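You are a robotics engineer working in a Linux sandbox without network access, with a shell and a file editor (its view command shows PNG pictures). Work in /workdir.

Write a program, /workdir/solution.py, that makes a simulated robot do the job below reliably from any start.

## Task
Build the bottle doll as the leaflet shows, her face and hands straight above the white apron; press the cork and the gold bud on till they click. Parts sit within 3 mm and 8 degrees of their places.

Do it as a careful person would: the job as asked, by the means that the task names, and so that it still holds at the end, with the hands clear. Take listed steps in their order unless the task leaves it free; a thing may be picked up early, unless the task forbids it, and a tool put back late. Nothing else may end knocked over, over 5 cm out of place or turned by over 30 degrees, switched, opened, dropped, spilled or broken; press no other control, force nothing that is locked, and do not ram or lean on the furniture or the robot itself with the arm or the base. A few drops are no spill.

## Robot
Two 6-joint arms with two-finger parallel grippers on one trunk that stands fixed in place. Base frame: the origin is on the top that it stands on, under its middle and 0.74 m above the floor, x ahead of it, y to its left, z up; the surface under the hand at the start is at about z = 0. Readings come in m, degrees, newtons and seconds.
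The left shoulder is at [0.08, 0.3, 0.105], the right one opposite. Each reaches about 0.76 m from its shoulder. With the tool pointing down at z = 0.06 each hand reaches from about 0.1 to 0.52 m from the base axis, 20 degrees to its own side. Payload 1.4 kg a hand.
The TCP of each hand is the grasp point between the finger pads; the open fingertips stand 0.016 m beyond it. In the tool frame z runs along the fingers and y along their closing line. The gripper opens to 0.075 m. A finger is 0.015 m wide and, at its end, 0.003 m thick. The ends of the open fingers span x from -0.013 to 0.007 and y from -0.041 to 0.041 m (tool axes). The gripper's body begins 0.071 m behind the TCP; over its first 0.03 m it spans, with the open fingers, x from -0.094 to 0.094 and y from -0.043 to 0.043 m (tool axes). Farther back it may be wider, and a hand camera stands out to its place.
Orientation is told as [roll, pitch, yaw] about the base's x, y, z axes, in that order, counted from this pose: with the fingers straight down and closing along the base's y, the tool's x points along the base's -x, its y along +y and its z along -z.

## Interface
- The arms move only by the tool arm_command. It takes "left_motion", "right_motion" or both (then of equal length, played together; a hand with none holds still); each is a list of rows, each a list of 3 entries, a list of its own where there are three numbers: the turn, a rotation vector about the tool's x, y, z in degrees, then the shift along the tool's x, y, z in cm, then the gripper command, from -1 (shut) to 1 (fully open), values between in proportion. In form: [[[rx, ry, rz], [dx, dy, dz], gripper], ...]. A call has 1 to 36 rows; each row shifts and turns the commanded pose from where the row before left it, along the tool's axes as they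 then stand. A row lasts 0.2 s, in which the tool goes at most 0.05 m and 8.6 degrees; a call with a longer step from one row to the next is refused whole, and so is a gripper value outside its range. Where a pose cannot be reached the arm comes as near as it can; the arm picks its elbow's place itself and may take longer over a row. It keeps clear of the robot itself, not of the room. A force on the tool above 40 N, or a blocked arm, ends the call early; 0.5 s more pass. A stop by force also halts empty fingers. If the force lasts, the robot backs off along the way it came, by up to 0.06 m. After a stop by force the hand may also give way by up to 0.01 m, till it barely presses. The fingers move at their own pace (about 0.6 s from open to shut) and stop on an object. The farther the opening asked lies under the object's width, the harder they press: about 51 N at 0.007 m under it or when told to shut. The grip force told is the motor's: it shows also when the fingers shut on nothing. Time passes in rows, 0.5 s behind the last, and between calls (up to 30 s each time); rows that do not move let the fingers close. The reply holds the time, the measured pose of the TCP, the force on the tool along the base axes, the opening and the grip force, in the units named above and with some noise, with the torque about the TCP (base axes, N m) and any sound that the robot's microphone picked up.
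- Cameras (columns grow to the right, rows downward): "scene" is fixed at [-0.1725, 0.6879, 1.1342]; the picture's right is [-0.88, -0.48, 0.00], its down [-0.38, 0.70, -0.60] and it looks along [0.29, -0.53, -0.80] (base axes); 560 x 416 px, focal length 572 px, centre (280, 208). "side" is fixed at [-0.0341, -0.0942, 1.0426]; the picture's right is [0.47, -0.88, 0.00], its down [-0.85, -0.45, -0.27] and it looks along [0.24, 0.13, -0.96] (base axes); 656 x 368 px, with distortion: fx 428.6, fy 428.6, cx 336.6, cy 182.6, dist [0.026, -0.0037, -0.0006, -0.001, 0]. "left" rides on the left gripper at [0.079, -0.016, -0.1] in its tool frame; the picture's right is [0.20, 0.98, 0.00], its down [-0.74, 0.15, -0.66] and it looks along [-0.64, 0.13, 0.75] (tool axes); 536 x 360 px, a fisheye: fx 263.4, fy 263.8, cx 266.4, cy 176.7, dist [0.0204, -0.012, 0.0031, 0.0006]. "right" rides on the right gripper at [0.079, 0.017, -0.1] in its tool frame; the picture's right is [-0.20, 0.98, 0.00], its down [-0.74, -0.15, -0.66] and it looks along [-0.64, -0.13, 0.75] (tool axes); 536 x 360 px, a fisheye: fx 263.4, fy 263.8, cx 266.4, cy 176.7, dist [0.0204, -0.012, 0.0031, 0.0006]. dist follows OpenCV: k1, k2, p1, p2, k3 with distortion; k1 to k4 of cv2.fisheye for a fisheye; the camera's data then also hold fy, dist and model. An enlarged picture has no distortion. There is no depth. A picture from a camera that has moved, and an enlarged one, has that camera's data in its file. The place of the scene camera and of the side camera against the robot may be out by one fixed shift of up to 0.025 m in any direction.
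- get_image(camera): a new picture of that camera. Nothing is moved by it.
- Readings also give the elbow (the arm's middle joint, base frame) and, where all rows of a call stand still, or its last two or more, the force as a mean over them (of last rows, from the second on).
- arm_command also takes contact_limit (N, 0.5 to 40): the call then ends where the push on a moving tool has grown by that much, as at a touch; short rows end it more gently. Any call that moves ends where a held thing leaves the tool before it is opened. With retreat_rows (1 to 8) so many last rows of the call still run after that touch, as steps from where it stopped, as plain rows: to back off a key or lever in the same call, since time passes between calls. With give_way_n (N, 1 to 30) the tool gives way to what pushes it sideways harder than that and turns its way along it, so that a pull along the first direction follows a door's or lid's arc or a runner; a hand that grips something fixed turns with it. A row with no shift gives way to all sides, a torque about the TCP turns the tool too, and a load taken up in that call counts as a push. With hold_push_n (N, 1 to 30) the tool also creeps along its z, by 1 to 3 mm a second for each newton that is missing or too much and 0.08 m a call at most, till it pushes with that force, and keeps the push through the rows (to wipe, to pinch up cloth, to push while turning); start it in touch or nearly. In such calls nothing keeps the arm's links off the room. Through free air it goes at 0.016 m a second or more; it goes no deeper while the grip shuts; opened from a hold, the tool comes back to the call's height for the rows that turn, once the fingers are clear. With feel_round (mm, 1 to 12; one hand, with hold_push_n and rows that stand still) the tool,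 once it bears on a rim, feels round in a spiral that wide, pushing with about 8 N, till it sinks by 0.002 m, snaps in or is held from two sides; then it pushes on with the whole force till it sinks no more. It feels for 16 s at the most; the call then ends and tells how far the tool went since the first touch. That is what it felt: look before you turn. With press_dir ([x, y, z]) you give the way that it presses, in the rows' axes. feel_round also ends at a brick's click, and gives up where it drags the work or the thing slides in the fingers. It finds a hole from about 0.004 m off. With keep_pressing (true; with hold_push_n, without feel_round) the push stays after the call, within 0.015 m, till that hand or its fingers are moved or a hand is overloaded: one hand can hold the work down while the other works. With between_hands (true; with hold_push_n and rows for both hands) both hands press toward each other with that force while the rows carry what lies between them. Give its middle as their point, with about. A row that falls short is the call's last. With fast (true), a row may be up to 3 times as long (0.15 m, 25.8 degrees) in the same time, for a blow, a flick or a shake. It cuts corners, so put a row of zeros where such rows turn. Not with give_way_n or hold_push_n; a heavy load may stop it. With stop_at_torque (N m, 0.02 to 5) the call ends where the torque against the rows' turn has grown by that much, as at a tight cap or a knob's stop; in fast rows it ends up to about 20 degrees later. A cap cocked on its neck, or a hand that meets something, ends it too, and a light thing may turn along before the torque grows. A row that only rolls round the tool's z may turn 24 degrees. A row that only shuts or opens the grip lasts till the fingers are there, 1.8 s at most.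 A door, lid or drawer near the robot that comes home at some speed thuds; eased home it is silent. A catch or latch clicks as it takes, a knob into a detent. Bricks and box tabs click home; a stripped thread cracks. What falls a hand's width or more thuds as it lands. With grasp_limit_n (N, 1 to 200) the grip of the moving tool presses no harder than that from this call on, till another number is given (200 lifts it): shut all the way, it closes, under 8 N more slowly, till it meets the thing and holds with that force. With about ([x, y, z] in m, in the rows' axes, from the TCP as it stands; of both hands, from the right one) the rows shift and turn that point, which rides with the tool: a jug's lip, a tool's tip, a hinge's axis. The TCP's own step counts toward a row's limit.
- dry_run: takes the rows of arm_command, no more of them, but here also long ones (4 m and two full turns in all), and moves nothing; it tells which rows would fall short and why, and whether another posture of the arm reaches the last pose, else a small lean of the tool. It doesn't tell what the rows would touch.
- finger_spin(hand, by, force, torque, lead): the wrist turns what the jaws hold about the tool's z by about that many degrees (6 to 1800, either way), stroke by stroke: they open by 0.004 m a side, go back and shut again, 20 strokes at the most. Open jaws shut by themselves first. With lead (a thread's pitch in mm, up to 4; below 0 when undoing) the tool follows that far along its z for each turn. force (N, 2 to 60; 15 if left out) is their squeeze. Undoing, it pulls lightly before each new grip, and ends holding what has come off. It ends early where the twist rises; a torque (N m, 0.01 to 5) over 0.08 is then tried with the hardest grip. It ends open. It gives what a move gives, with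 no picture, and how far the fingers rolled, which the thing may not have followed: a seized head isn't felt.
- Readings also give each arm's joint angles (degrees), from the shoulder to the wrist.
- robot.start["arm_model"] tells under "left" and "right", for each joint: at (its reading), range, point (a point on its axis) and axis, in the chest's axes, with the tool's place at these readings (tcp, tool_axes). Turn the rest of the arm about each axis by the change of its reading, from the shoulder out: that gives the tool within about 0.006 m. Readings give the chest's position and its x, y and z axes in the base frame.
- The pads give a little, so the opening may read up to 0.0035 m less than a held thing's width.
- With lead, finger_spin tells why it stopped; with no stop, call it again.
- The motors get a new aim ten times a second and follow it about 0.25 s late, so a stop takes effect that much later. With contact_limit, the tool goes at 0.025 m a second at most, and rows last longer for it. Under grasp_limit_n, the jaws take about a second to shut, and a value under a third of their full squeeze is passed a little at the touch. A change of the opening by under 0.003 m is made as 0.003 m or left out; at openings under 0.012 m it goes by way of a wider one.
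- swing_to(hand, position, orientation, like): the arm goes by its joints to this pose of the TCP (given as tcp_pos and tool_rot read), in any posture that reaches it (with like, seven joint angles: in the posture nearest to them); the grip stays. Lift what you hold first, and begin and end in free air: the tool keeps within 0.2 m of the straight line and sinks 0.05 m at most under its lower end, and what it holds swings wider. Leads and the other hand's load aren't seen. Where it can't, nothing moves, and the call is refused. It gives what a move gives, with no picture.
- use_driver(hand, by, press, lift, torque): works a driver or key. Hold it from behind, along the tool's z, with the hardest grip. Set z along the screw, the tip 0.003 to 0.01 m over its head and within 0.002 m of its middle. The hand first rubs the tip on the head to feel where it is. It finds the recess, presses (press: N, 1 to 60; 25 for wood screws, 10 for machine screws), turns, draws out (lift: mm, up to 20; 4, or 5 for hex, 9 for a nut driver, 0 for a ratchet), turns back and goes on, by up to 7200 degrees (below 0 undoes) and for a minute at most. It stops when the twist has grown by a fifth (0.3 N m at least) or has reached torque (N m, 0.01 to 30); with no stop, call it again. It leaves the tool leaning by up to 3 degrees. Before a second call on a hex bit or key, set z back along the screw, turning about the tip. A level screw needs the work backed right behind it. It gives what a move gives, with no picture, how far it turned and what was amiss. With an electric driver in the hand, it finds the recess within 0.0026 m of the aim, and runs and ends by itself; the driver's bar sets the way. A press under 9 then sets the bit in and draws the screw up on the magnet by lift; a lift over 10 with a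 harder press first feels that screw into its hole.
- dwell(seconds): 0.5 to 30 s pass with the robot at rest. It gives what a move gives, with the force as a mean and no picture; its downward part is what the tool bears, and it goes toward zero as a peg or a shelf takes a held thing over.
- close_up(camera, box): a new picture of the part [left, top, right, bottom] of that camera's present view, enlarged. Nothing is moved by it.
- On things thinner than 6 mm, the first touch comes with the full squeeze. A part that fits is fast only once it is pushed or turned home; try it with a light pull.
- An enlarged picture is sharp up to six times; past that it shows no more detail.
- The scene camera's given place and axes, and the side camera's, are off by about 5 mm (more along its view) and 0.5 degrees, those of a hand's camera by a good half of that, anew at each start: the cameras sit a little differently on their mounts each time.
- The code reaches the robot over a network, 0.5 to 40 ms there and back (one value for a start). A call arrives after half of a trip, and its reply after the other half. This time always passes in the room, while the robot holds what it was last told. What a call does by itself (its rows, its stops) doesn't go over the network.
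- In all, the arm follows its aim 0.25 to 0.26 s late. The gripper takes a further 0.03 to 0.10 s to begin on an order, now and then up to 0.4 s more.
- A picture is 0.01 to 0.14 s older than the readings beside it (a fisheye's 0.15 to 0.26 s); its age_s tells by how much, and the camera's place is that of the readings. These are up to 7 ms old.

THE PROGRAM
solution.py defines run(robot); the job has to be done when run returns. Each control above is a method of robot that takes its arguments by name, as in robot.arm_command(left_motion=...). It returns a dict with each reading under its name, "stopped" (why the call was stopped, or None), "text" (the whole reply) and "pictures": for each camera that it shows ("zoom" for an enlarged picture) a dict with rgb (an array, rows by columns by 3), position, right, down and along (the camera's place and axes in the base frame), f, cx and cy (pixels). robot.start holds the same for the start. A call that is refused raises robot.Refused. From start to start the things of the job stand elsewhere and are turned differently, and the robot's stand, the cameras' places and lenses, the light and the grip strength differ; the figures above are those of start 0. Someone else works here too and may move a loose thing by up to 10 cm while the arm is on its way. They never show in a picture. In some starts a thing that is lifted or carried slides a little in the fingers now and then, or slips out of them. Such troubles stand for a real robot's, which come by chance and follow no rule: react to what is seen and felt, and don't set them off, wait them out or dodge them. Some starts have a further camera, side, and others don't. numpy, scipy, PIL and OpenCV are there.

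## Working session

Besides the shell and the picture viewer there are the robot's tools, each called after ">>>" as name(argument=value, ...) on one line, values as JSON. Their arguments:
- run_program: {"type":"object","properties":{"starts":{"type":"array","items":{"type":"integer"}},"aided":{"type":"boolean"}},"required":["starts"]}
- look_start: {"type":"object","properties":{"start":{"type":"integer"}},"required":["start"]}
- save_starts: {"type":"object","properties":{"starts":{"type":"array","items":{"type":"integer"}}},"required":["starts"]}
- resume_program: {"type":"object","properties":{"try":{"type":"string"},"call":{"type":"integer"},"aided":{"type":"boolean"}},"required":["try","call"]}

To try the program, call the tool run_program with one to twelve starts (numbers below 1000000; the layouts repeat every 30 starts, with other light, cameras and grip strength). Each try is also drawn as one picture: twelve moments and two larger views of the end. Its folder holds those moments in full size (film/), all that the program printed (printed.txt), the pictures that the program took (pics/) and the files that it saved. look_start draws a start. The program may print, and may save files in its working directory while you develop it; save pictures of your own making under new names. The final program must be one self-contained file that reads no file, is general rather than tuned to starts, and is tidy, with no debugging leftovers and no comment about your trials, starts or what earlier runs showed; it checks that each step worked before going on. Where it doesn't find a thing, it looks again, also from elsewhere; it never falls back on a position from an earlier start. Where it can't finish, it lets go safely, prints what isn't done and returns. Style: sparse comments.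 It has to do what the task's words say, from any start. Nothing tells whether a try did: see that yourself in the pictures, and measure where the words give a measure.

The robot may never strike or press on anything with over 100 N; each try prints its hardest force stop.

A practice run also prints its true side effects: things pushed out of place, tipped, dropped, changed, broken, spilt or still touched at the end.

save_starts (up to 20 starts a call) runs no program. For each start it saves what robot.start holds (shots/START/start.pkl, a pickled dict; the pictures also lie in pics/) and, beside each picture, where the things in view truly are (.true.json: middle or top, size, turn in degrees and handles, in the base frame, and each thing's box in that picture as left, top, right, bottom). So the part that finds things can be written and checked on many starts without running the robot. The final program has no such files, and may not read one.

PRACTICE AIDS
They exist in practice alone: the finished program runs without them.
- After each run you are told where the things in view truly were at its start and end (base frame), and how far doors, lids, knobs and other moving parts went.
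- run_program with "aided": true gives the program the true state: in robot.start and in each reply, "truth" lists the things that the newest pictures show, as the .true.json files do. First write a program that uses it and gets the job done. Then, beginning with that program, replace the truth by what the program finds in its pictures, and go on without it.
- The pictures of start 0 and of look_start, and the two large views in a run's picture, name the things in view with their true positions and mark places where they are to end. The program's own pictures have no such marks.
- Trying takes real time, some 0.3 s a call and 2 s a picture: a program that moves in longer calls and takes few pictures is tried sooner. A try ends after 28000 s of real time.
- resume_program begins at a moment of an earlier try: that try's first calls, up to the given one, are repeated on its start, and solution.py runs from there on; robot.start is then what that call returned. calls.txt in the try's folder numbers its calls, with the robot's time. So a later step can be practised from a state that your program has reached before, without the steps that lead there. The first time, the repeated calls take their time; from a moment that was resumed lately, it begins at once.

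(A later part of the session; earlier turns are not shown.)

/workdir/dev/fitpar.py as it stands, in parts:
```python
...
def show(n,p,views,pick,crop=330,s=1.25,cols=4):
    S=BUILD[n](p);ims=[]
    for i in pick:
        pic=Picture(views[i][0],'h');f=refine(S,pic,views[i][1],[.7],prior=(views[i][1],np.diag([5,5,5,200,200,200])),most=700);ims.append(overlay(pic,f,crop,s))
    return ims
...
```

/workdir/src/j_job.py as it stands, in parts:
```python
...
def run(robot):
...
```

```bash
cd /workdir; python3 - <<'EOF'
import subprocess,cv2,numpy as np,os
ims=[]
for r,p in (('016_start97','22 22r 141 141r'),('015_start66','22 22r'),('016_start112','22 22r')):
    subprocess.run(f'C=4 S=380 python3 dev/show.py {r} {p}',shell=True);ims.append(cv2.imread('/tmp/a.png'))
ims=[ims[0],np.hstack([ims[1][:,:760],ims[2][:,:760]])]
cv2.imwrite('/tmp/a.png',np.vstack(ims))
EOF
grep -m1 "identify bud" runs/016*/fine.txt | grep "0.63, 0.44, 86" | cut -c1-50; cat dev/bid.sh; cat dev/bid.py 2>/dev/null | head -50
```

```text
runs/016_start111/fine.txt:[56 141s c66] identify 
export OMP_NUM_THREADS=1 OPENBLAS_NUM_THREADS=1; cd /workdir; (timeout 570 python3 dev/bid.py 0 "$1" > /tmp/b0.txt 2>&1 & timeout 570 python3 dev/bid.py 1 "$1" > /tmp/b1.txt 2>&1; wait); cat /tmp/b0.txt /tmp/b1.txt | cut -c1-240
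# identify benchmark on logged pictures: bid.py part(0/1) [filter]
exec(open('/workdir/dev/lib.py').read())
np.set_printoptions(precision=1)
kit=make_kit()
class S(Scene):
    def __init__(s,m):
        s.kit=kit;s.shapes={n:p.shape for n,p in kit.items()};s.shapes.update({BOARDS[0]:BOARD,BOARDS[1]:BOARD,'leaflet':LEAFLET})
        s.W={n:m['camera']@P for n,P in m['poses'].items()};s.W[m['side']+' camera']=m['camera'];s.W['table']=pose();s.gap=m['gap']
        s.parent={n:'table' for n in m['poses'] if n not in SIDE and n!=m['name']};s.floor=0
    def where(s,n): return s.W[n]
    def put(s,*a): pass
    def absorb(s,*a): pass
class D(Quiet):
    def measured(s,scene,pic,name,M,fit,paint,loose,su,seen): s.out=fit,paint,seen
    def note(s,*a): s.txt=a
DBG=D();k=0;part=int(sys.argv[1]);flt=sys.argv[2] if len(sys.argv)>2 else '';tot=bad=0
for d in sorted(glob.glob('runs/0*')):
    if not os.path.exists(d+'/log.pkl') or d<'runs/008': continue
    r=Run(d)
    for m in r.meas:
        n,t=m['name'],m['truth']
        if n not in kit or t is None or not np.array_equal(m['M'],m['T']) or m['count']==0 or m['parent']!='table' and m['parent'] is not None or d<'runs/013' or flt not in f'{d} {m["pic"]} {n}': continue
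        k+=1
        if part>=0 and k%2!=part: continue
        pic=r.pic(m['pic']);pic.gain=m['gain'];sc=S(m);cam=m['camera'];c=1000*np.array(t['centre'])
        uv=pic.project(apply(inv(cam),[c]))[0]
        if not pic.holds(uv,30) or n=='bottle' and m['call']>200: continue
        ray=cam[:3,:3]@pic.rays(pic.size/2)
        for g in (0,18):
            x=cam[:3,3]+ray*(g+.8*kit[n].centre[2]-cam[2,3])/ray[2];x[2]=g
            if sc.support(x[None])[0]==g: break
        t0=time.time();Finder(sc).identify(pic,n,x);fit,paint,seen=DBG.out;T=cam@fit.T
        off=apply(T,[BBOX[n]])[0]-c;tl=tilt_of(T)/DEG;dt=abs(tl-t['tilt'])
        if kit[n].flips: dt=min(dt,abs(180-tl-t['tilt']))
        dy=wrap(bearing(T[:3,0])-(t['yaw']-90)*DEG)/DEG*(kit[n].faces and t['tilt']<10)
        ok=seen and norm(off)<12 and dt<8 and (abs(dy)<10 or n=='bottle');tot+=1;bad+=not ok
        if not ok or flt or fit.score<.33 or paint<.56: print('ok ' if ok else 'BAD',d[5:],m['pic'],n,'was',m['seen'],'now',seen,f'sc {fit.score:.2f} pt {paint:.2f} off',off,f'tilt {tl:.0f}/{t["tilt"]} dy {dy:.0f} spot',x-c,f'{time.time()-t0:.1f}s',DBG.txt[2][:4] if not ok else '',flush=True)
print(tot,'bad',bad)
```

View /tmp/a.png

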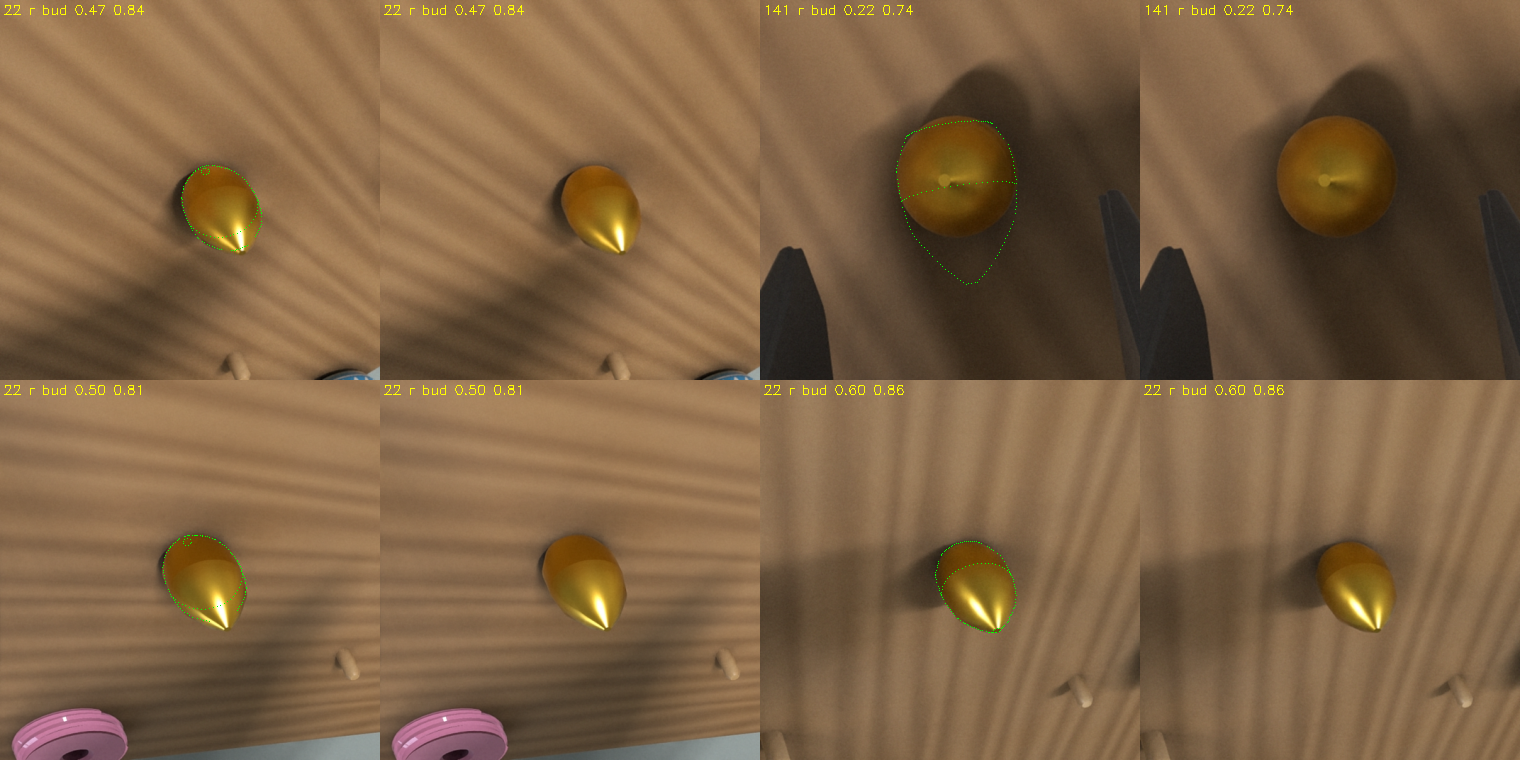

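```bash
cd /workdir && wc -l src/* && cat src/j_job.py
```

```text
   227 src/a_geom.py
   295 src/b_shape.py
   149 src/c_parts.py
   148 src/d_fit.py
   159 src/e_belief.py
   245 src/f_scene.py
   206 src/g_arm.py
   263 src/h_plan.py
   286 src/i_find.py
   625 src/j_job.py
  2603 total


# ---------------------------------------------------------------- the job

# Poses of the left hand that together overlook its half of the table: x, y, heading, lean, bank.
SURVEY = [(320, 340, 20, 10, 15), (360, 460, -80, -10, -15), (320, 260, -60, 0, -15), (320, 140, 40, -10, 15)]
PUSHED, SLID = spread([3, 3, 1], [3, 3, 6]), spread(2.5, 9)
NUDGED, STUCK = spread([3, 3, 0.2], [0.3, 0.3, 4]), spread([0.5, 0.5, 4], [2, 2, 12])
STILL, SWAYED = spread(0.2, 0.3), spread(0, 1.5)


class Job:
    def __init__(self, robot):
        self.scene = Scene(robot.start)
        self.arms = {side: Arm(robot, self.scene, side) for side in SIDE}
        self.planner, self.finder = Planner(self.scene), Finder(self.scene)
        self.done, self.pressed, self.adjusted = set(), set(), []
        self.searches, self.trouble, self.threaded = 0, None, None

    # Getting about

    def sides_near(self, point):
        return sorted(SIDE, key=lambda side: norm(point - foot_of(side)))

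    def go(self, side, T, ahead=0.0):
        """Travels to T; the other arm makes way if need be, also for a further move ahead along the fingers."""
        scene, arm = self.scene, self.arms[side]
        room = scene.clearance(side, backed(T, np.array([0, -ahead])), scene.gap[side], scene.arm_balls(other(side)), False, False)
        way = arm.route(T) if room.min() > (10 if ahead else 0) else None
        if way is None:
            self.park(other(side))
            way = arm.route(T)
        try:
            if way is None:
                raise Setback(f"the {side} arm finds no free way")
            arm.travel(way)
        except Setback:
            self.planner.shun(side, T)
            raise

    def go_shut(self, side, T):
        """Travels to T with the fingers shut, as they then hide least."""
        scene, arm = self.scene, self.arms[side]
        if arm.opening and scene.clearance(side, arm.T[None], 0, scene.thing_balls(side), ground=False) < 4:
            self.park(side)
        arm.grip(0)
        self.go(side, T)

    def parked(self, side):
        return norm((self.arms[side].T - resting_pose(side))[:3, 3]) < 15

    def park(self, side):
        if not self.parked(side):
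            way = self.arms[side].route(resting_pose(side))
            if way is None:
                raise Setback(f"the {side} arm finds no way back")
            self.arms[side].travel(way)

    # Looking

    def begin(self):
        """Raises each hand, and finds out how its camera sits by looking at its own fingers."""
        for side, arm in self.arms.items():
            if not self.parked(side):
                arm.glide(pose(tool_rot(0, 4 * DEG), np.r_[arm.T[:2, 3], max(150, arm.T[2, 3])]), rest=0)
                arm.glide(pose(tool_rot(0, 10 * DEG), np.r_[arm.T[:2, 3] - [15, 0], max(185, arm.T[2, 3])]))
                for opening in (75, 30):
                    arm.grip(opening)
                    self.scene.measure_fingers(arm.picture(apply(arm.T, box([7], [-opening / 2 - 8, opening / 2 + 8], [-35, 18])), 8))
                self.park(side)
        return True

    def survey(self):
        """Wide pictures of the whole table, from somewhat other poses each time."""
        scene, finder, rng = self.scene, self.finder, np.random.default_rng(self.searches)
        finder.pictures = []
        for side, arm in self.arms.items():
            if scene.carried(side):
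                continue
            for x, y, *angles in SURVEY:
                heading, lean, bank = (np.array(angles) + min(self.searches, 1) * rng.uniform([-25, 0, -8], [25, 15, 8])) * DEG
                T = pose(tool_rot(SIDE[side] * heading, lean, SIDE[side] * bank), [x, SIDE[side] * y, 200])
                if self.planner.reachable(side, T) and scene.clearance(side, T[None], 0, scene.thing_balls(side)) > 14:
                    self.go_shut(side, T)
                    finder.pictures.append(arm.picture())
            self.park(side)
            if not self.searches:
                arm.gain[:] = finder.balance(side)
        self.searches += 1
        finder.spot_fixtures()

    def look(self, side, name, moved):
        """Measures a thing in an enlarged picture; tells whether it was about where it was thought."""
        scene = self.scene
        pic = self.arms[side].picture(apply(scene.where(name), scene.figure(name)[0].points[:60]), 14)
        return scene.measure(pic, name, moved)

    def identify(self, side, name, spot, parent="table"):
        radius = self.scene.figure(name)[0].radius
        centre = spot + (self.scene.kit[name].centre * 0.8 if parent == "table" else 0)
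        return self.finder.identify(self.arms[side].picture(centre[None], 1.2 * radius + 24), name, spot, parent)

    def ground(self, name):
        """Takes a part to stand upright on the ground if it looks so."""
        scene, part = self.scene, self.scene.kit[name]
        if part.flips and tilt_of(scene.where(name)) > np.pi / 2:
            scene.recast(name, pose(rot(np.pi * EX), 2 * part.centre))
        T = scene.where(name)
        if tilt_of(T) < 9 * DEG and scene.parent[name] == "table":
            scene.stand(name, float(scene.support(T[:3, 3][None])[0]), 4)

    def face(self, name, spot, rise=55 * DEG):
        """Brings a free hand's camera to bear on a spot; tells which hand."""
        scene, distance = self.scene, 170 + 2 * self.scene.shapes[name].radius
        for reach in (distance, distance + 70):
            for side in self.sides_near(spot):
                T = None if scene.carried(side) else self.planner.view(side, spot + scene.kit[name].centre, reach, rise, skip=[name])
                if T is not None:
                    self.go_shut(side, T)
                    return side
        return None

    def inspect(self, name, spot, rise=55 * DEG):
        side = self.face(name, spot, 35 * DEG if name in ("bottle", "bud") else rise)
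        if side and self.identify(side, name, spot):
            self.ground(name)
            DBG.say("found", name, DBG.off(self.scene, name))  #D
            return True
        if side:
            self.planner.shun(side, self.arms[side].T)
        return False

    def inspect_doll(self, name):
        """Looks whether a lost part has landed on the neck or stem."""
        scene, part = self.scene, self.scene.kit[name]
        side = self.see_front(part.seat + part.centre[2], 22 * DEG)
        spindle, frame = scene.spindle(name)
        if self.identify(side, name, apply(frame, [part.seat * EZ + part.centre])[0], spindle):
            self.ground(name)
            if part.round:
                scene.recast(name, pose(rotz(-bearing(scene.local[name][:3, 0]))))
            if scene.misfit(name)[0] > 9:
                scene.forget(name)
        return scene.holder(name)

    def inspect_cork_hole(self):
        scene = self.scene
        if scene.holder(BOARDS[0]):
            T = scene.where(BOARDS[0]) @ pose(p=CORK_HOLE)
            side = self.face("cork", T[:3, 3], 30 * DEG)
            scene.put("cork", "table", T, spread([1.5, 1.5, 0.5], [1.5, 1.5, 0]))
            if not (side and self.look(side, "cork", NUDGED)):
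                scene.forget("cork")
        return scene.holder("cork")

    def spot(self, name):
        if name == "cork" and self.inspect_cork_hole():
            return True
        return any(self.inspect(name, spot) for spot in self.finder.candidates(name)[:2 + self.searches // 2])

    def take_stock(self):
        """Finds everything, the tall things first: till then the hands stay above them."""
        scene = self.scene
        for _ in range(3):
            self.survey()
            if all(scene.holder(name) for name in (*BOARDS, "leaflet")):
                break
        if not (scene.holder("bottle") or self.spot("bottle")):
            self.find("bottle")
        if scene.holder("cork") or self.spot("cork"):
            scene.floor = 72.0
        for name in scene.kit:
            if not scene.holder(name):
                self.spot(name)
        scene.floor = 0.0
        return True

    def find(self, name):
        for _ in range(3):
            self.survey()
            if self.spot(name) or name != "bottle" and self.inspect_doll(name):
                return
        raise GiveUp(f"the {name} can't be found")

    def recognise(self, side, name):
        """Checks from where the hand is that a part lies as believed; raises if plans for it have to be made anew."""
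        scene, before = self.scene, self.scene.where(name)
        parent = scene.parent[name]
        seen = self.look(side, name, STUCK if name == self.threaded else SLID if parent in SIDE else PUSHED)
        if seen or seen is None and parent not in SIDE:
            change = untwist(inv(before) @ scene.where(name))
            if parent in SIDE or norm(change[:3]) < 8 and norm(change[3:5]) < 12 * DEG and abs(change[5]) < 20 * DEG:
                return
        elif parent in SIDE:
            if self.holds(side, name) and self.identify(side, name, scene.centre(name), side):
                self.ground(name)
        else:
            spot = scene.centre(name)
            spot[2] = scene.support(spot[None])[0]
            scene.forget(name)
            if parent == "table" and self.identify(side, name, spot):
                self.ground(name)
        raise Setback(f"the {name} isn't as it was")

    # Handling

    def holds(self, side, name):
        return self.scene.gap[side] > min(0.6 * self.scene.kit[name].width, self.scene.kit[name].width - 4.5)

    def grasp(self, side, name, G):
        scene, arm, part = self.scene, self.arms[side], self.scene.kit[name]
        H = scene.where(name) @ G
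        opening = self.planner.opening_for(side, name, H) or part.width + 8
        arm.grip(opening)
        self.go(side, backed(H, STAND_OFF), STAND_OFF)
        try:
            for back in (20, 0):
                self.recognise(side, name)
                if not self.planner.reachable(side, backed(scene.where(name) @ G, np.array([0, STAND_OFF]))):
                    raise Setback(f"the {name} is out of reach this way")
                H = scene.where(name) @ G
                arm.glide(backed(H, back), 8)
            arm.settle(H, (0.9, 0.7))
            DBG.say("grasp", name, side, "open", opening, DBG.off(scene, name), "miss", untwist(inv(H) @ arm.T)[:3], "lag", arm.lag(), "lean", round(180 - tilt_of(H) / DEG))  #D
            arm.grip(0)
            DBG.say("gap", round(scene.gap[side], 1))  #D
            if not -6.5 < scene.gap[side] - part.width < 3 or not self.holds(side, name):
                scene.loosen(name, PUSHED, part.centre)
                raise Setback(f"the grip on the {name} isn't right")
        except Setback:
            self.planner.shun(side, H)
            arm.grip(opening)
            arm.glide(backed(H, STAND_OFF), 8)
            raise
        scene.hand_over(name, side)
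        scene.loosen(name, spread(1.2, 3), part.centre)

    def pick(self, side, name, G):
        arm = self.arms[side]
        self.grasp(side, name, G)
        arm.relax()
        arm.exert(self.scene.kit[name].weight)
        arm.glide(shifted(arm.T, LIFT * EZ), 6)
        self.recognise(side, name)
        DBG.say("held", name, untwist(self.scene.local[name] @ G) / spread(1, 1), DBG.off(self.scene, name))  #D

    def release(self, side, name, parent):
        scene, arm = self.scene, self.arms[side]
        opening = self.planner.opening_for(side, name, arm.T, None, (14, 8), 0.5) or scene.kit[name].width + 8
        arm.relax()
        if parent == "table":
            scene.hand_over(name, parent)
        else:
            self.drop_in(name)
        away = backed(arm.T, np.array([6, 20, STAND_OFF]))
        arm.grip(opening, arm.squeeze)
        for T, speed in zip(away, (3, 5, 10)):
            arm.nudge(T, speed)

    def set_down(self, side, name, goal):
        scene, arm, part = self.scene, self.arms[side], self.scene.kit[name]
        self.go(side, shifted(goal @ inv(scene.local[name]), LIFT * EZ))
        self.recognise(side, name)
        H = goal @ inv(scene.local[name])
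        corners = hand_shape(round(part.width + 14))
        H = shifted(H, max(0, 0.8 - (scene.above_ground(apply(H, corners.V)) - corners.V_padding).min()) * EZ)
        if not self.planner.reachable(side, backed(H, np.array([0, STAND_OFF]))):
            raise Setback(f"the {name} has shifted in the fingers")
        arm.glide(shifted(H, 5 * EZ), 6)
        arm.nudge(shifted(H, 2 * EZ))
        arm.nudge(shifted(H, -0.3 * EZ))
        self.release(side, name, "table")
        scene.loosen(name, spread([1.5, 1.5, 2], [2, 2, 2]) * (1 + tilt_of(goal) / (8 * DEG)), part.centre)
        self.recognise(side, name)
        self.ground(name)
        DBG.say("set down", name, DBG.off(scene, name))  #D

    def watch(self, side, name, poses):
        """Brings the other hand's camera to see the doll from the side, clear of these poses of this hand."""
        scene, part, watcher = self.scene, self.scene.kit[name], other(side)
        top = STEM_TOP if part.entry == STEM_TOP else NECK_TOP
        point = apply(scene.where("bottle"), [(0.9 * top + 0.1 * part.seat + 8) * EZ])[0]
        across = bearing(poses[0][:3, 1]) + np.array([0, np.pi])
        if part.clicks:
            poses = [*poses, *scene.truly(side, pushing(scene.joints_for(side, poses[-2]), side, np.outer([-15, -30], EZ)))]
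        for distance in (235, 290):
            T = self.planner.view(watcher, point, distance, 12 * DEG, across, ["bottle", name, *scene.on_doll()], poses)
            if T is not None:
                self.go_shut(watcher, T)
                return self.check_doll(watcher, scene.spindle(name)[0])
        self.park(watcher)

    def watchers(self, side):
        return [] if self.parked(other(side)) else [other(side)]

    def look_at_spindle(self, side, spindle):
        return self.look(side, spindle, NUDGED if spindle == "bottle" else STILL)

    def check_doll(self, side, spindle="bottle"):
        """Looks whether the doll still stands where it was."""
        if not self.look_at_spindle(side, spindle):
            self.scene.forget("bottle")
            raise Setback("the doll isn't where it was")

    def line_up(self, side, name):
        """Measures the held part against the neck or stem under it."""
        scene, part = self.scene, self.scene.kit[name]
        spindle, frame = scene.spindle(name)
        top = min(part.entry, NECK_TOP if spindle == "bottle" else STEM_TOP)
        points = np.vstack([apply(scene.where(name), part.shape.points[:60]), apply(frame, [top * EZ, (top - 55) * EZ])])
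        points = points[points[:, 2] < top + 85]
        sure = []
        for viewer in [side] + self.watchers(side):
            pic = self.arms[viewer].picture(points, 16)
< truncated lines 327-339 >
...r stem."""
        scene = self.scene
        turn = rotz(bearing((inv(scene.spindle(name)[1]) @ goal)[:3, 0]))
        return lambda height: scene.spindle(name)[1] @ pose(turn, height * EZ) @ inv(scene.local[name])

    def thread(self, side, name, goal):
        scene, arm, part, hand_at = self.scene, self.arms[side], self.scene.kit[name], self.guide(name, goal)

        def sweep():
            return [hand_at(h) for h in np.linspace(part.entry + HOVER, part.seat, 4)] + [backed(hand_at(part.seat), STAND_OFF)]

        for _ in range(2):
            self.watch(side, name, sweep())
            self.go(side, hand_at(part.entry + HOVER), 0 if self.watchers(side) else STAND_OFF)
            if self.watchers(side):
                break
        for height in (6, 2):
            self.line_up(side, name)
            if not self.planner.reachable(side, np.array(sweep())):
                raise Setback(f"the {name} has shifted in the fingers")
            arm.nudge(hand_at(part.entry + height))
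            mouth = apply(scene.local[name], [(min(part.entry, NECK_TOP) - part.entry) * (name == "cork") * EZ])[0]
            arm.settle(hand_at(part.entry + height), (0.2 + 0.15 * height, 1.2), mouth)
        DBG.say("aligned", name, "watched", bool(self.watchers(side)), (inv(scene.spindle(name)[1]) @ scene.where(name))[:3, 3], "lag", arm.lag(), DBG.off(scene, name), "|", DBG.off(scene, "bottle"))  #D
        for _ in range(3):
            free = self.descend(side, name, hand_at, part.entry - (4 if part.clicks else 8))
            self.look(side, name, SLID)
            depth = part.entry - self.height_on_doll(name)
            if depth > (4.5 if not part.clicks else 0 if free else 2):
                return self.seat(side, name, hand_at)
            if depth < 2:
                break
        self.planner.shun(side, arm.T)
        raise Setback(f"the {name} sticks")

    def height_on_doll(self, name):
        return (inv(self.scene.where("bottle")) @ self.scene.where(name))[2, 3]

    def descend(self, side, name, hand_at, bottom):
        """Moves the held part down its neck or stem; tells whether nothing has held it up."""
        arm, part, height = self.arms[side], self.scene.kit[name], self.height_on_doll(name)
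        while height > bottom:
            height = max(height - (3 if height > part.entry - 5.5 else 10 if height > part.seat + 14 else 4), bottom)
            arm.nudge(hand_at(height), 3.5)
            DBG.note("lower", round(height, 1), round(self.height_on_doll(name) - height, 1), (inv(self.scene.spindle(name)[1]) @ self.scene.where(name))[:2, 3], "lag", arm.lag(), self.scene.reply[side + "_contact_force"], self.scene.gap[side])  #D
            if self.height_on_doll(name) > height + 2 and arm.lag()[2] < -4.2:
                return False
        return True

    def seat(self, side, name, hand_at):
        """Brings a part that is on its neck or stem down to its seat, and lets go."""
        arm, part = self.arms[side], self.scene.kit[name]
        self.threaded = name
        if not part.clicks:
            arm.grip(0, GENTLE)
            for _ in range(3):
                if self.descend(side, name, hand_at, part.seat + 0.3) or self.height_on_doll(name) < part.seat + 9:
                    break
                arm.relax()
                arm.nudge(hand_at(self.height_on_doll(name) + 4))
        elif name not in self.pressed:
            self.press(side, name)
        DBG.say("seated", name, np.array(self.scene.misfit(name)) / [1, 1, DEG, DEG], name in self.pressed, DBG.off(self.scene, name), "|", DBG.off(self.scene, "bottle"))  #D
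        if name == "bud" and name in self.pressed:
            self.straighten(side)
        self.release(side, name, "doll")
        for watcher in self.watchers(side):
            self.look_at_spindle(watcher, self.scene.spindle(name)[0])
            self.look(watcher, name, STUCK)

    def press(self, side, name):
        """Pushes harder and harder till the part clicks, then eases off."""
        arm, newtons, most = self.arms[side], 0.0, 24 if name == "bud" and name not in self.adjusted else 33
        arm.clicked = False
        try:
            while not arm.clicked and newtons < most and arm.can_bear(newtons + 3) and self.scene.misfit(name)[1] > -14:
                newtons += 1.5 if newtons < 3 else 3
                arm.bear_down(newtons)
                DBG.note("press", newtons, np.array(self.scene.misfit(name)) / [1, 1, DEG, DEG], "lag", arm.lag(), self.scene.reply[side + "_contact_force"], arm.clicked, self.scene.gap[side])  #D
            for less in np.arange(newtons - 6, 0, -6):
                arm.bear_down(less)
        finally:
            if arm.clicked or newtons > 29:
                self.pressed.add(name)
            else:
                self.planner.shun(side, arm.T)

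    def straighten(self, side):
        """The cork has play in the neck: stands its stem upright by the bud in the hand."""
        scene, arm = self.scene, self.arms[side]
        arm.relax()
        arm.grip(0, GENTLE)
        for _ in range(3):
            scene.loosen("cork", SWAYED)
            for viewer in [side] + self.watchers(side):
                self.look_at_spindle(viewer, "cork")
            off = ((scene.spindle("bud")[1] - scene.where("bottle")) @ [0, 0, STEM_TOP, 1])[:3] * [1, 1, 0]
            DBG.say("lean", off, DBG.off(scene, "bud"))  #D
            if not 0.9 < norm(off) < 12:
                break
            arm.settle(shifted(arm.T, -off), (0.4, 2))
            scene.put("cork", "bottle", pose(p=NECK_TOP * EZ), spread([0.3, 0.3, 0.5], 0.3))

    def drop_in(self, name):
        """Takes a part that is let go on the neck or stem to come to rest on its seat."""
        scene, part = self.scene, self.scene.kit[name]
        spindle, frame = scene.spindle(name)
        spin = 0 if part.round else bearing((inv(frame) @ scene.where(name))[:3, 0])
        rest = inv(scene.where(spindle)) @ frame @ pose(rotz(spin), part.seat * EZ)
        scene.put(name, spindle, rest, spread([0.4, 0.4, 0.7], [1, 1, 4]))
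        scene.loosen("bottle", spread([1.5, 1.5, 0.02], [0.05, 0.05, 2]))
        if "cork" in scene.on_doll():
            scene.loosen("cork", SWAYED)
        self.threaded = None

    def adjust(self, name):
        """Takes hold of a part on the doll again, to turn it, press it home or set it straight."""
        scene = self.scene
        self.adjusted.append(name)
        moves = {side: self.planner.onto_doll(side, name) for side in SIDE}
        if not any(moves.values()):
            raise Setback(f"the {name} can't be gripped on the doll")
        side = min((side for side in SIDE if moves[side]), key=lambda side: moves[side][0])
        _, G, goal = moves[side]
        hand_at = self.guide(name, goal)
        if name == "bud":
            self.watch(side, name, backed(goal @ G, np.array([0, STAND_OFF])))
        else:
            self.park(other(side))
        self.grasp(side, name, G)
        self.threaded = name
        self.recognise(side, name)
        if name not in self.pressed:
            self.arms[side].settle(hand_at(self.height_on_doll(name) + 0.5), (1, 1.5))
        self.seat(side, name, hand_at)

    def see_doll(self, side, height, rise, azimuth):
        """Looks at the doll from as near that direction as the hand gets; tells whether it has a view."""
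        scene = self.scene
        T = self.planner.view(side, apply(scene.where("bottle"), [height * EZ])[0], 260, rise, azimuth, ["bottle", *scene.on_doll()])
        if T is None or scene.carried(side):
            return False
        self.go_shut(side, T)
        self.check_doll(side)
        if "cork" in scene.on_doll():
            self.look_at_spindle(side, "cork")
        return True

    def see_front(self, height, rise):
        """Looks at the doll's front with a free hand; tells which."""
        doll = self.scene.where("bottle")
        for side in sorted(SIDE, key=lambda side: doll[:3, 0] @ unit(doll[:3, 3] - foot_of(side))):
            if self.see_doll(side, height, rise, bearing(-doll[:3, 0])):
                return side
        raise Setback("there is no view of the bottle")

    def sits(self, name):
        """Tells whether a part on the doll sits as it should; each try at bettering that makes it less fussy."""
        scene, part = self.scene, self.scene.kit[name]
        height = max(0.75 * part.seat + 15, part.seat + part.shape.V[:, 2].max() - 70)
        side = self.see_front(height, 22 * DEG)
        seen = self.look(side, name, STUCK)
        if not seen:
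            self.planner.shun(side, self.arms[side].T)
            if seen is None:
                raise Setback(f"the {name} is hidden")
            scene.forget(name)
            if not self.inspect_doll(name):
                raise Setback(f"the {name} isn't on the doll")
        elif name == "bud":
            sight = bearing(scene.where("bottle")[:3, 3] - scene.where(side + " camera")[:3, 3])
            self.see_doll(other(side), height - 15, 15 * DEG, sight + np.array([-0.5, 0.5]) * np.pi)
        beside, above, tilt, turn = scene.misfit(name)
        DBG.say("sits", name, np.array([beside, above, tilt / DEG, turn / DEG]), DBG.off(scene, name), "|", DBG.off(scene, "bottle"))  #D
        leeway = min(0.7 + 0.15 * (self.adjusted.count(name) + (name in self.done)), 1)
        if above > 3.3 * leeway:
            self.pressed.discard(name)
        if part.clicks and name not in self.pressed:
            return False
        return beside < (2.7 * leeway if name == "bud" else 9) and abs(above) < 3.3 * leeway and abs(turn) < 6 * DEG * leeway

    # Steps

    def place_bottle(self):
        """One step toward the bottle standing between the arms, its apron to the right one; True once it does."""
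        scene, planner = self.scene, self.planner
        T, spot, side = scene.where("bottle"), planner.work_spot(), scene.parent["bottle"]
        if side in SIDE:
            move = planner.bottle_move(side, spot)
            self.set_down(side, "bottle", move[2] if move else planner.lay_down(side, "bottle"))
            return False
        if tilt_of(T) < 5 * DEG and norm(T[:3, 3] - spot) < 30 and abs(wrap(bearing(T[:3, 0]) - FRONT)) < 20 * DEG:
            return True
        moves = [(move[0], side, move[1]) for side in SIDE if (move := planner.bottle_move(side, spot))]
        if not moves:
            return tilt_of(T) < 5 * DEG
        _, side, G = min(moves, key=lambda move: move[0])
        self.pick(side, "bottle", G)
        return False

    def place(self, name):
        """One step toward the part sitting on the doll; True once it does."""
        scene, planner, parent = self.scene, self.planner, self.scene.parent[name]
        if name in scene.on_doll():
            if self.sits(name):
                return True
            self.adjust(name)
        elif parent in SIDE:
            if move := planner.onto_doll(parent, name):
                self.thread(parent, name, move[2])
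            else:
                move = planner.turn_over(parent, name)
                self.set_down(parent, name, move[2] if move else planner.lay_down(parent, name))
        else:
            for side in self.sides_near(scene.centre(name)):
                move = planner.onto_doll(side, name)
                DBG.say("plan", name, side, move and round(move[0], 2))  #D
                if move := move or planner.turn_over(side, name):
                    self.pick(side, name, move[1])
                    return False
            scene.forget(name)
            raise Setback(f"the {name} can't be gripped")
        return False

    def recover(self):
        """Gets the hands clear of the doll, and notes what they have lost."""
        scene = self.scene
        for side, arm in self.arms.items():
            for name in [name for name in scene.kit if scene.parent.get(name) == side]:
                part = scene.kit[name]
                arm.send([arm.aim], 2)
                over_doll = name != "bottle" and scene.holder("bottle") and scene.misfit(name)[0] < 12
                rise = part.entry + HOVER - self.height_on_doll(name) if over_doll else -np.inf
                if name == self.threaded or rise > -5 and not self.holds(side, name):
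                    self.release(side, name, "doll")
                elif rise > 3:
                    arm.glide(shifted(arm.T, rise * EZ), 6)
                    scene.loosen("bottle", NUDGED / 2)
                elif not self.holds(side, name):
                    scene.forget(name)
                    arm.exert(0)

    def step(self, name):
        scene = self.scene
        for needed in ("bottle", name):
            if not scene.holder(needed):
                self.find(needed)
        for _ in range(2):
            if scene.parent["bottle"] == "table" and scene.turn_doubt("bottle") > 4 * DEG:
                self.see_front(55, 35 * DEG)
        return self.place_bottle() if name == "bottle" else self.place(name)

    def withdraw(self):
        """Puts down what the hands hold and takes them out of the way."""
        for side in SIDE:
            for name in self.scene.kit:
                if self.scene.parent.get(name) == side:
                    self.set_down(side, name, self.planner.lay_down(side, name))
        for side in sorted(SIDE, key=lambda side: self.arms[side].T[1, 3] * -SIDE[side]):
            self.park(side)
        return True

    def persist(self, tries, step, *arguments):
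        """Repeats a step till it reports success, recovering from each setback."""
        upset, self.planner.shunned = step == self.withdraw, []
        for _ in range(tries):
            try:
                if upset:
                    self.recover()
                upset = False
                if step(*arguments):
                    return True
            except (Setback, ValueError) as setback:
                DBG.say("SETBACK", setback if isinstance(setback, Setback) else "CRASH " + __import__("traceback").format_exc())  #D
                if DBG.enough(): return False  #D
                upset, self.trouble = True, setback
        return False

    def build(self):
        if not (self.persist(3, self.begin) and self.persist(4, self.take_stock)):
            raise GiveUp(self.trouble)
        for name in [*self.scene.kit, "head", "bodice", "bud"]:
            if not self.persist(24, self.step, name):
                self.done.discard(name)
                raise GiveUp(f"the {name} won't go into place")
            self.done.add(name)
            DBG.say("DONE", name)  #D


def run(robot):
    job = Job(robot)
    try:
        job.build()
        print("The doll is built.")
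    except GiveUp as reason:
        DBG.say("GIVE UP", reason)  #D
        print(f"Stopped: {reason}. Not done: " + ", ".join(name for name in job.scene.kit if name not in job.done))
    if not job.persist(4, job.withdraw):
        print(f"The hands aren't clear: {job.trouble}.")
```

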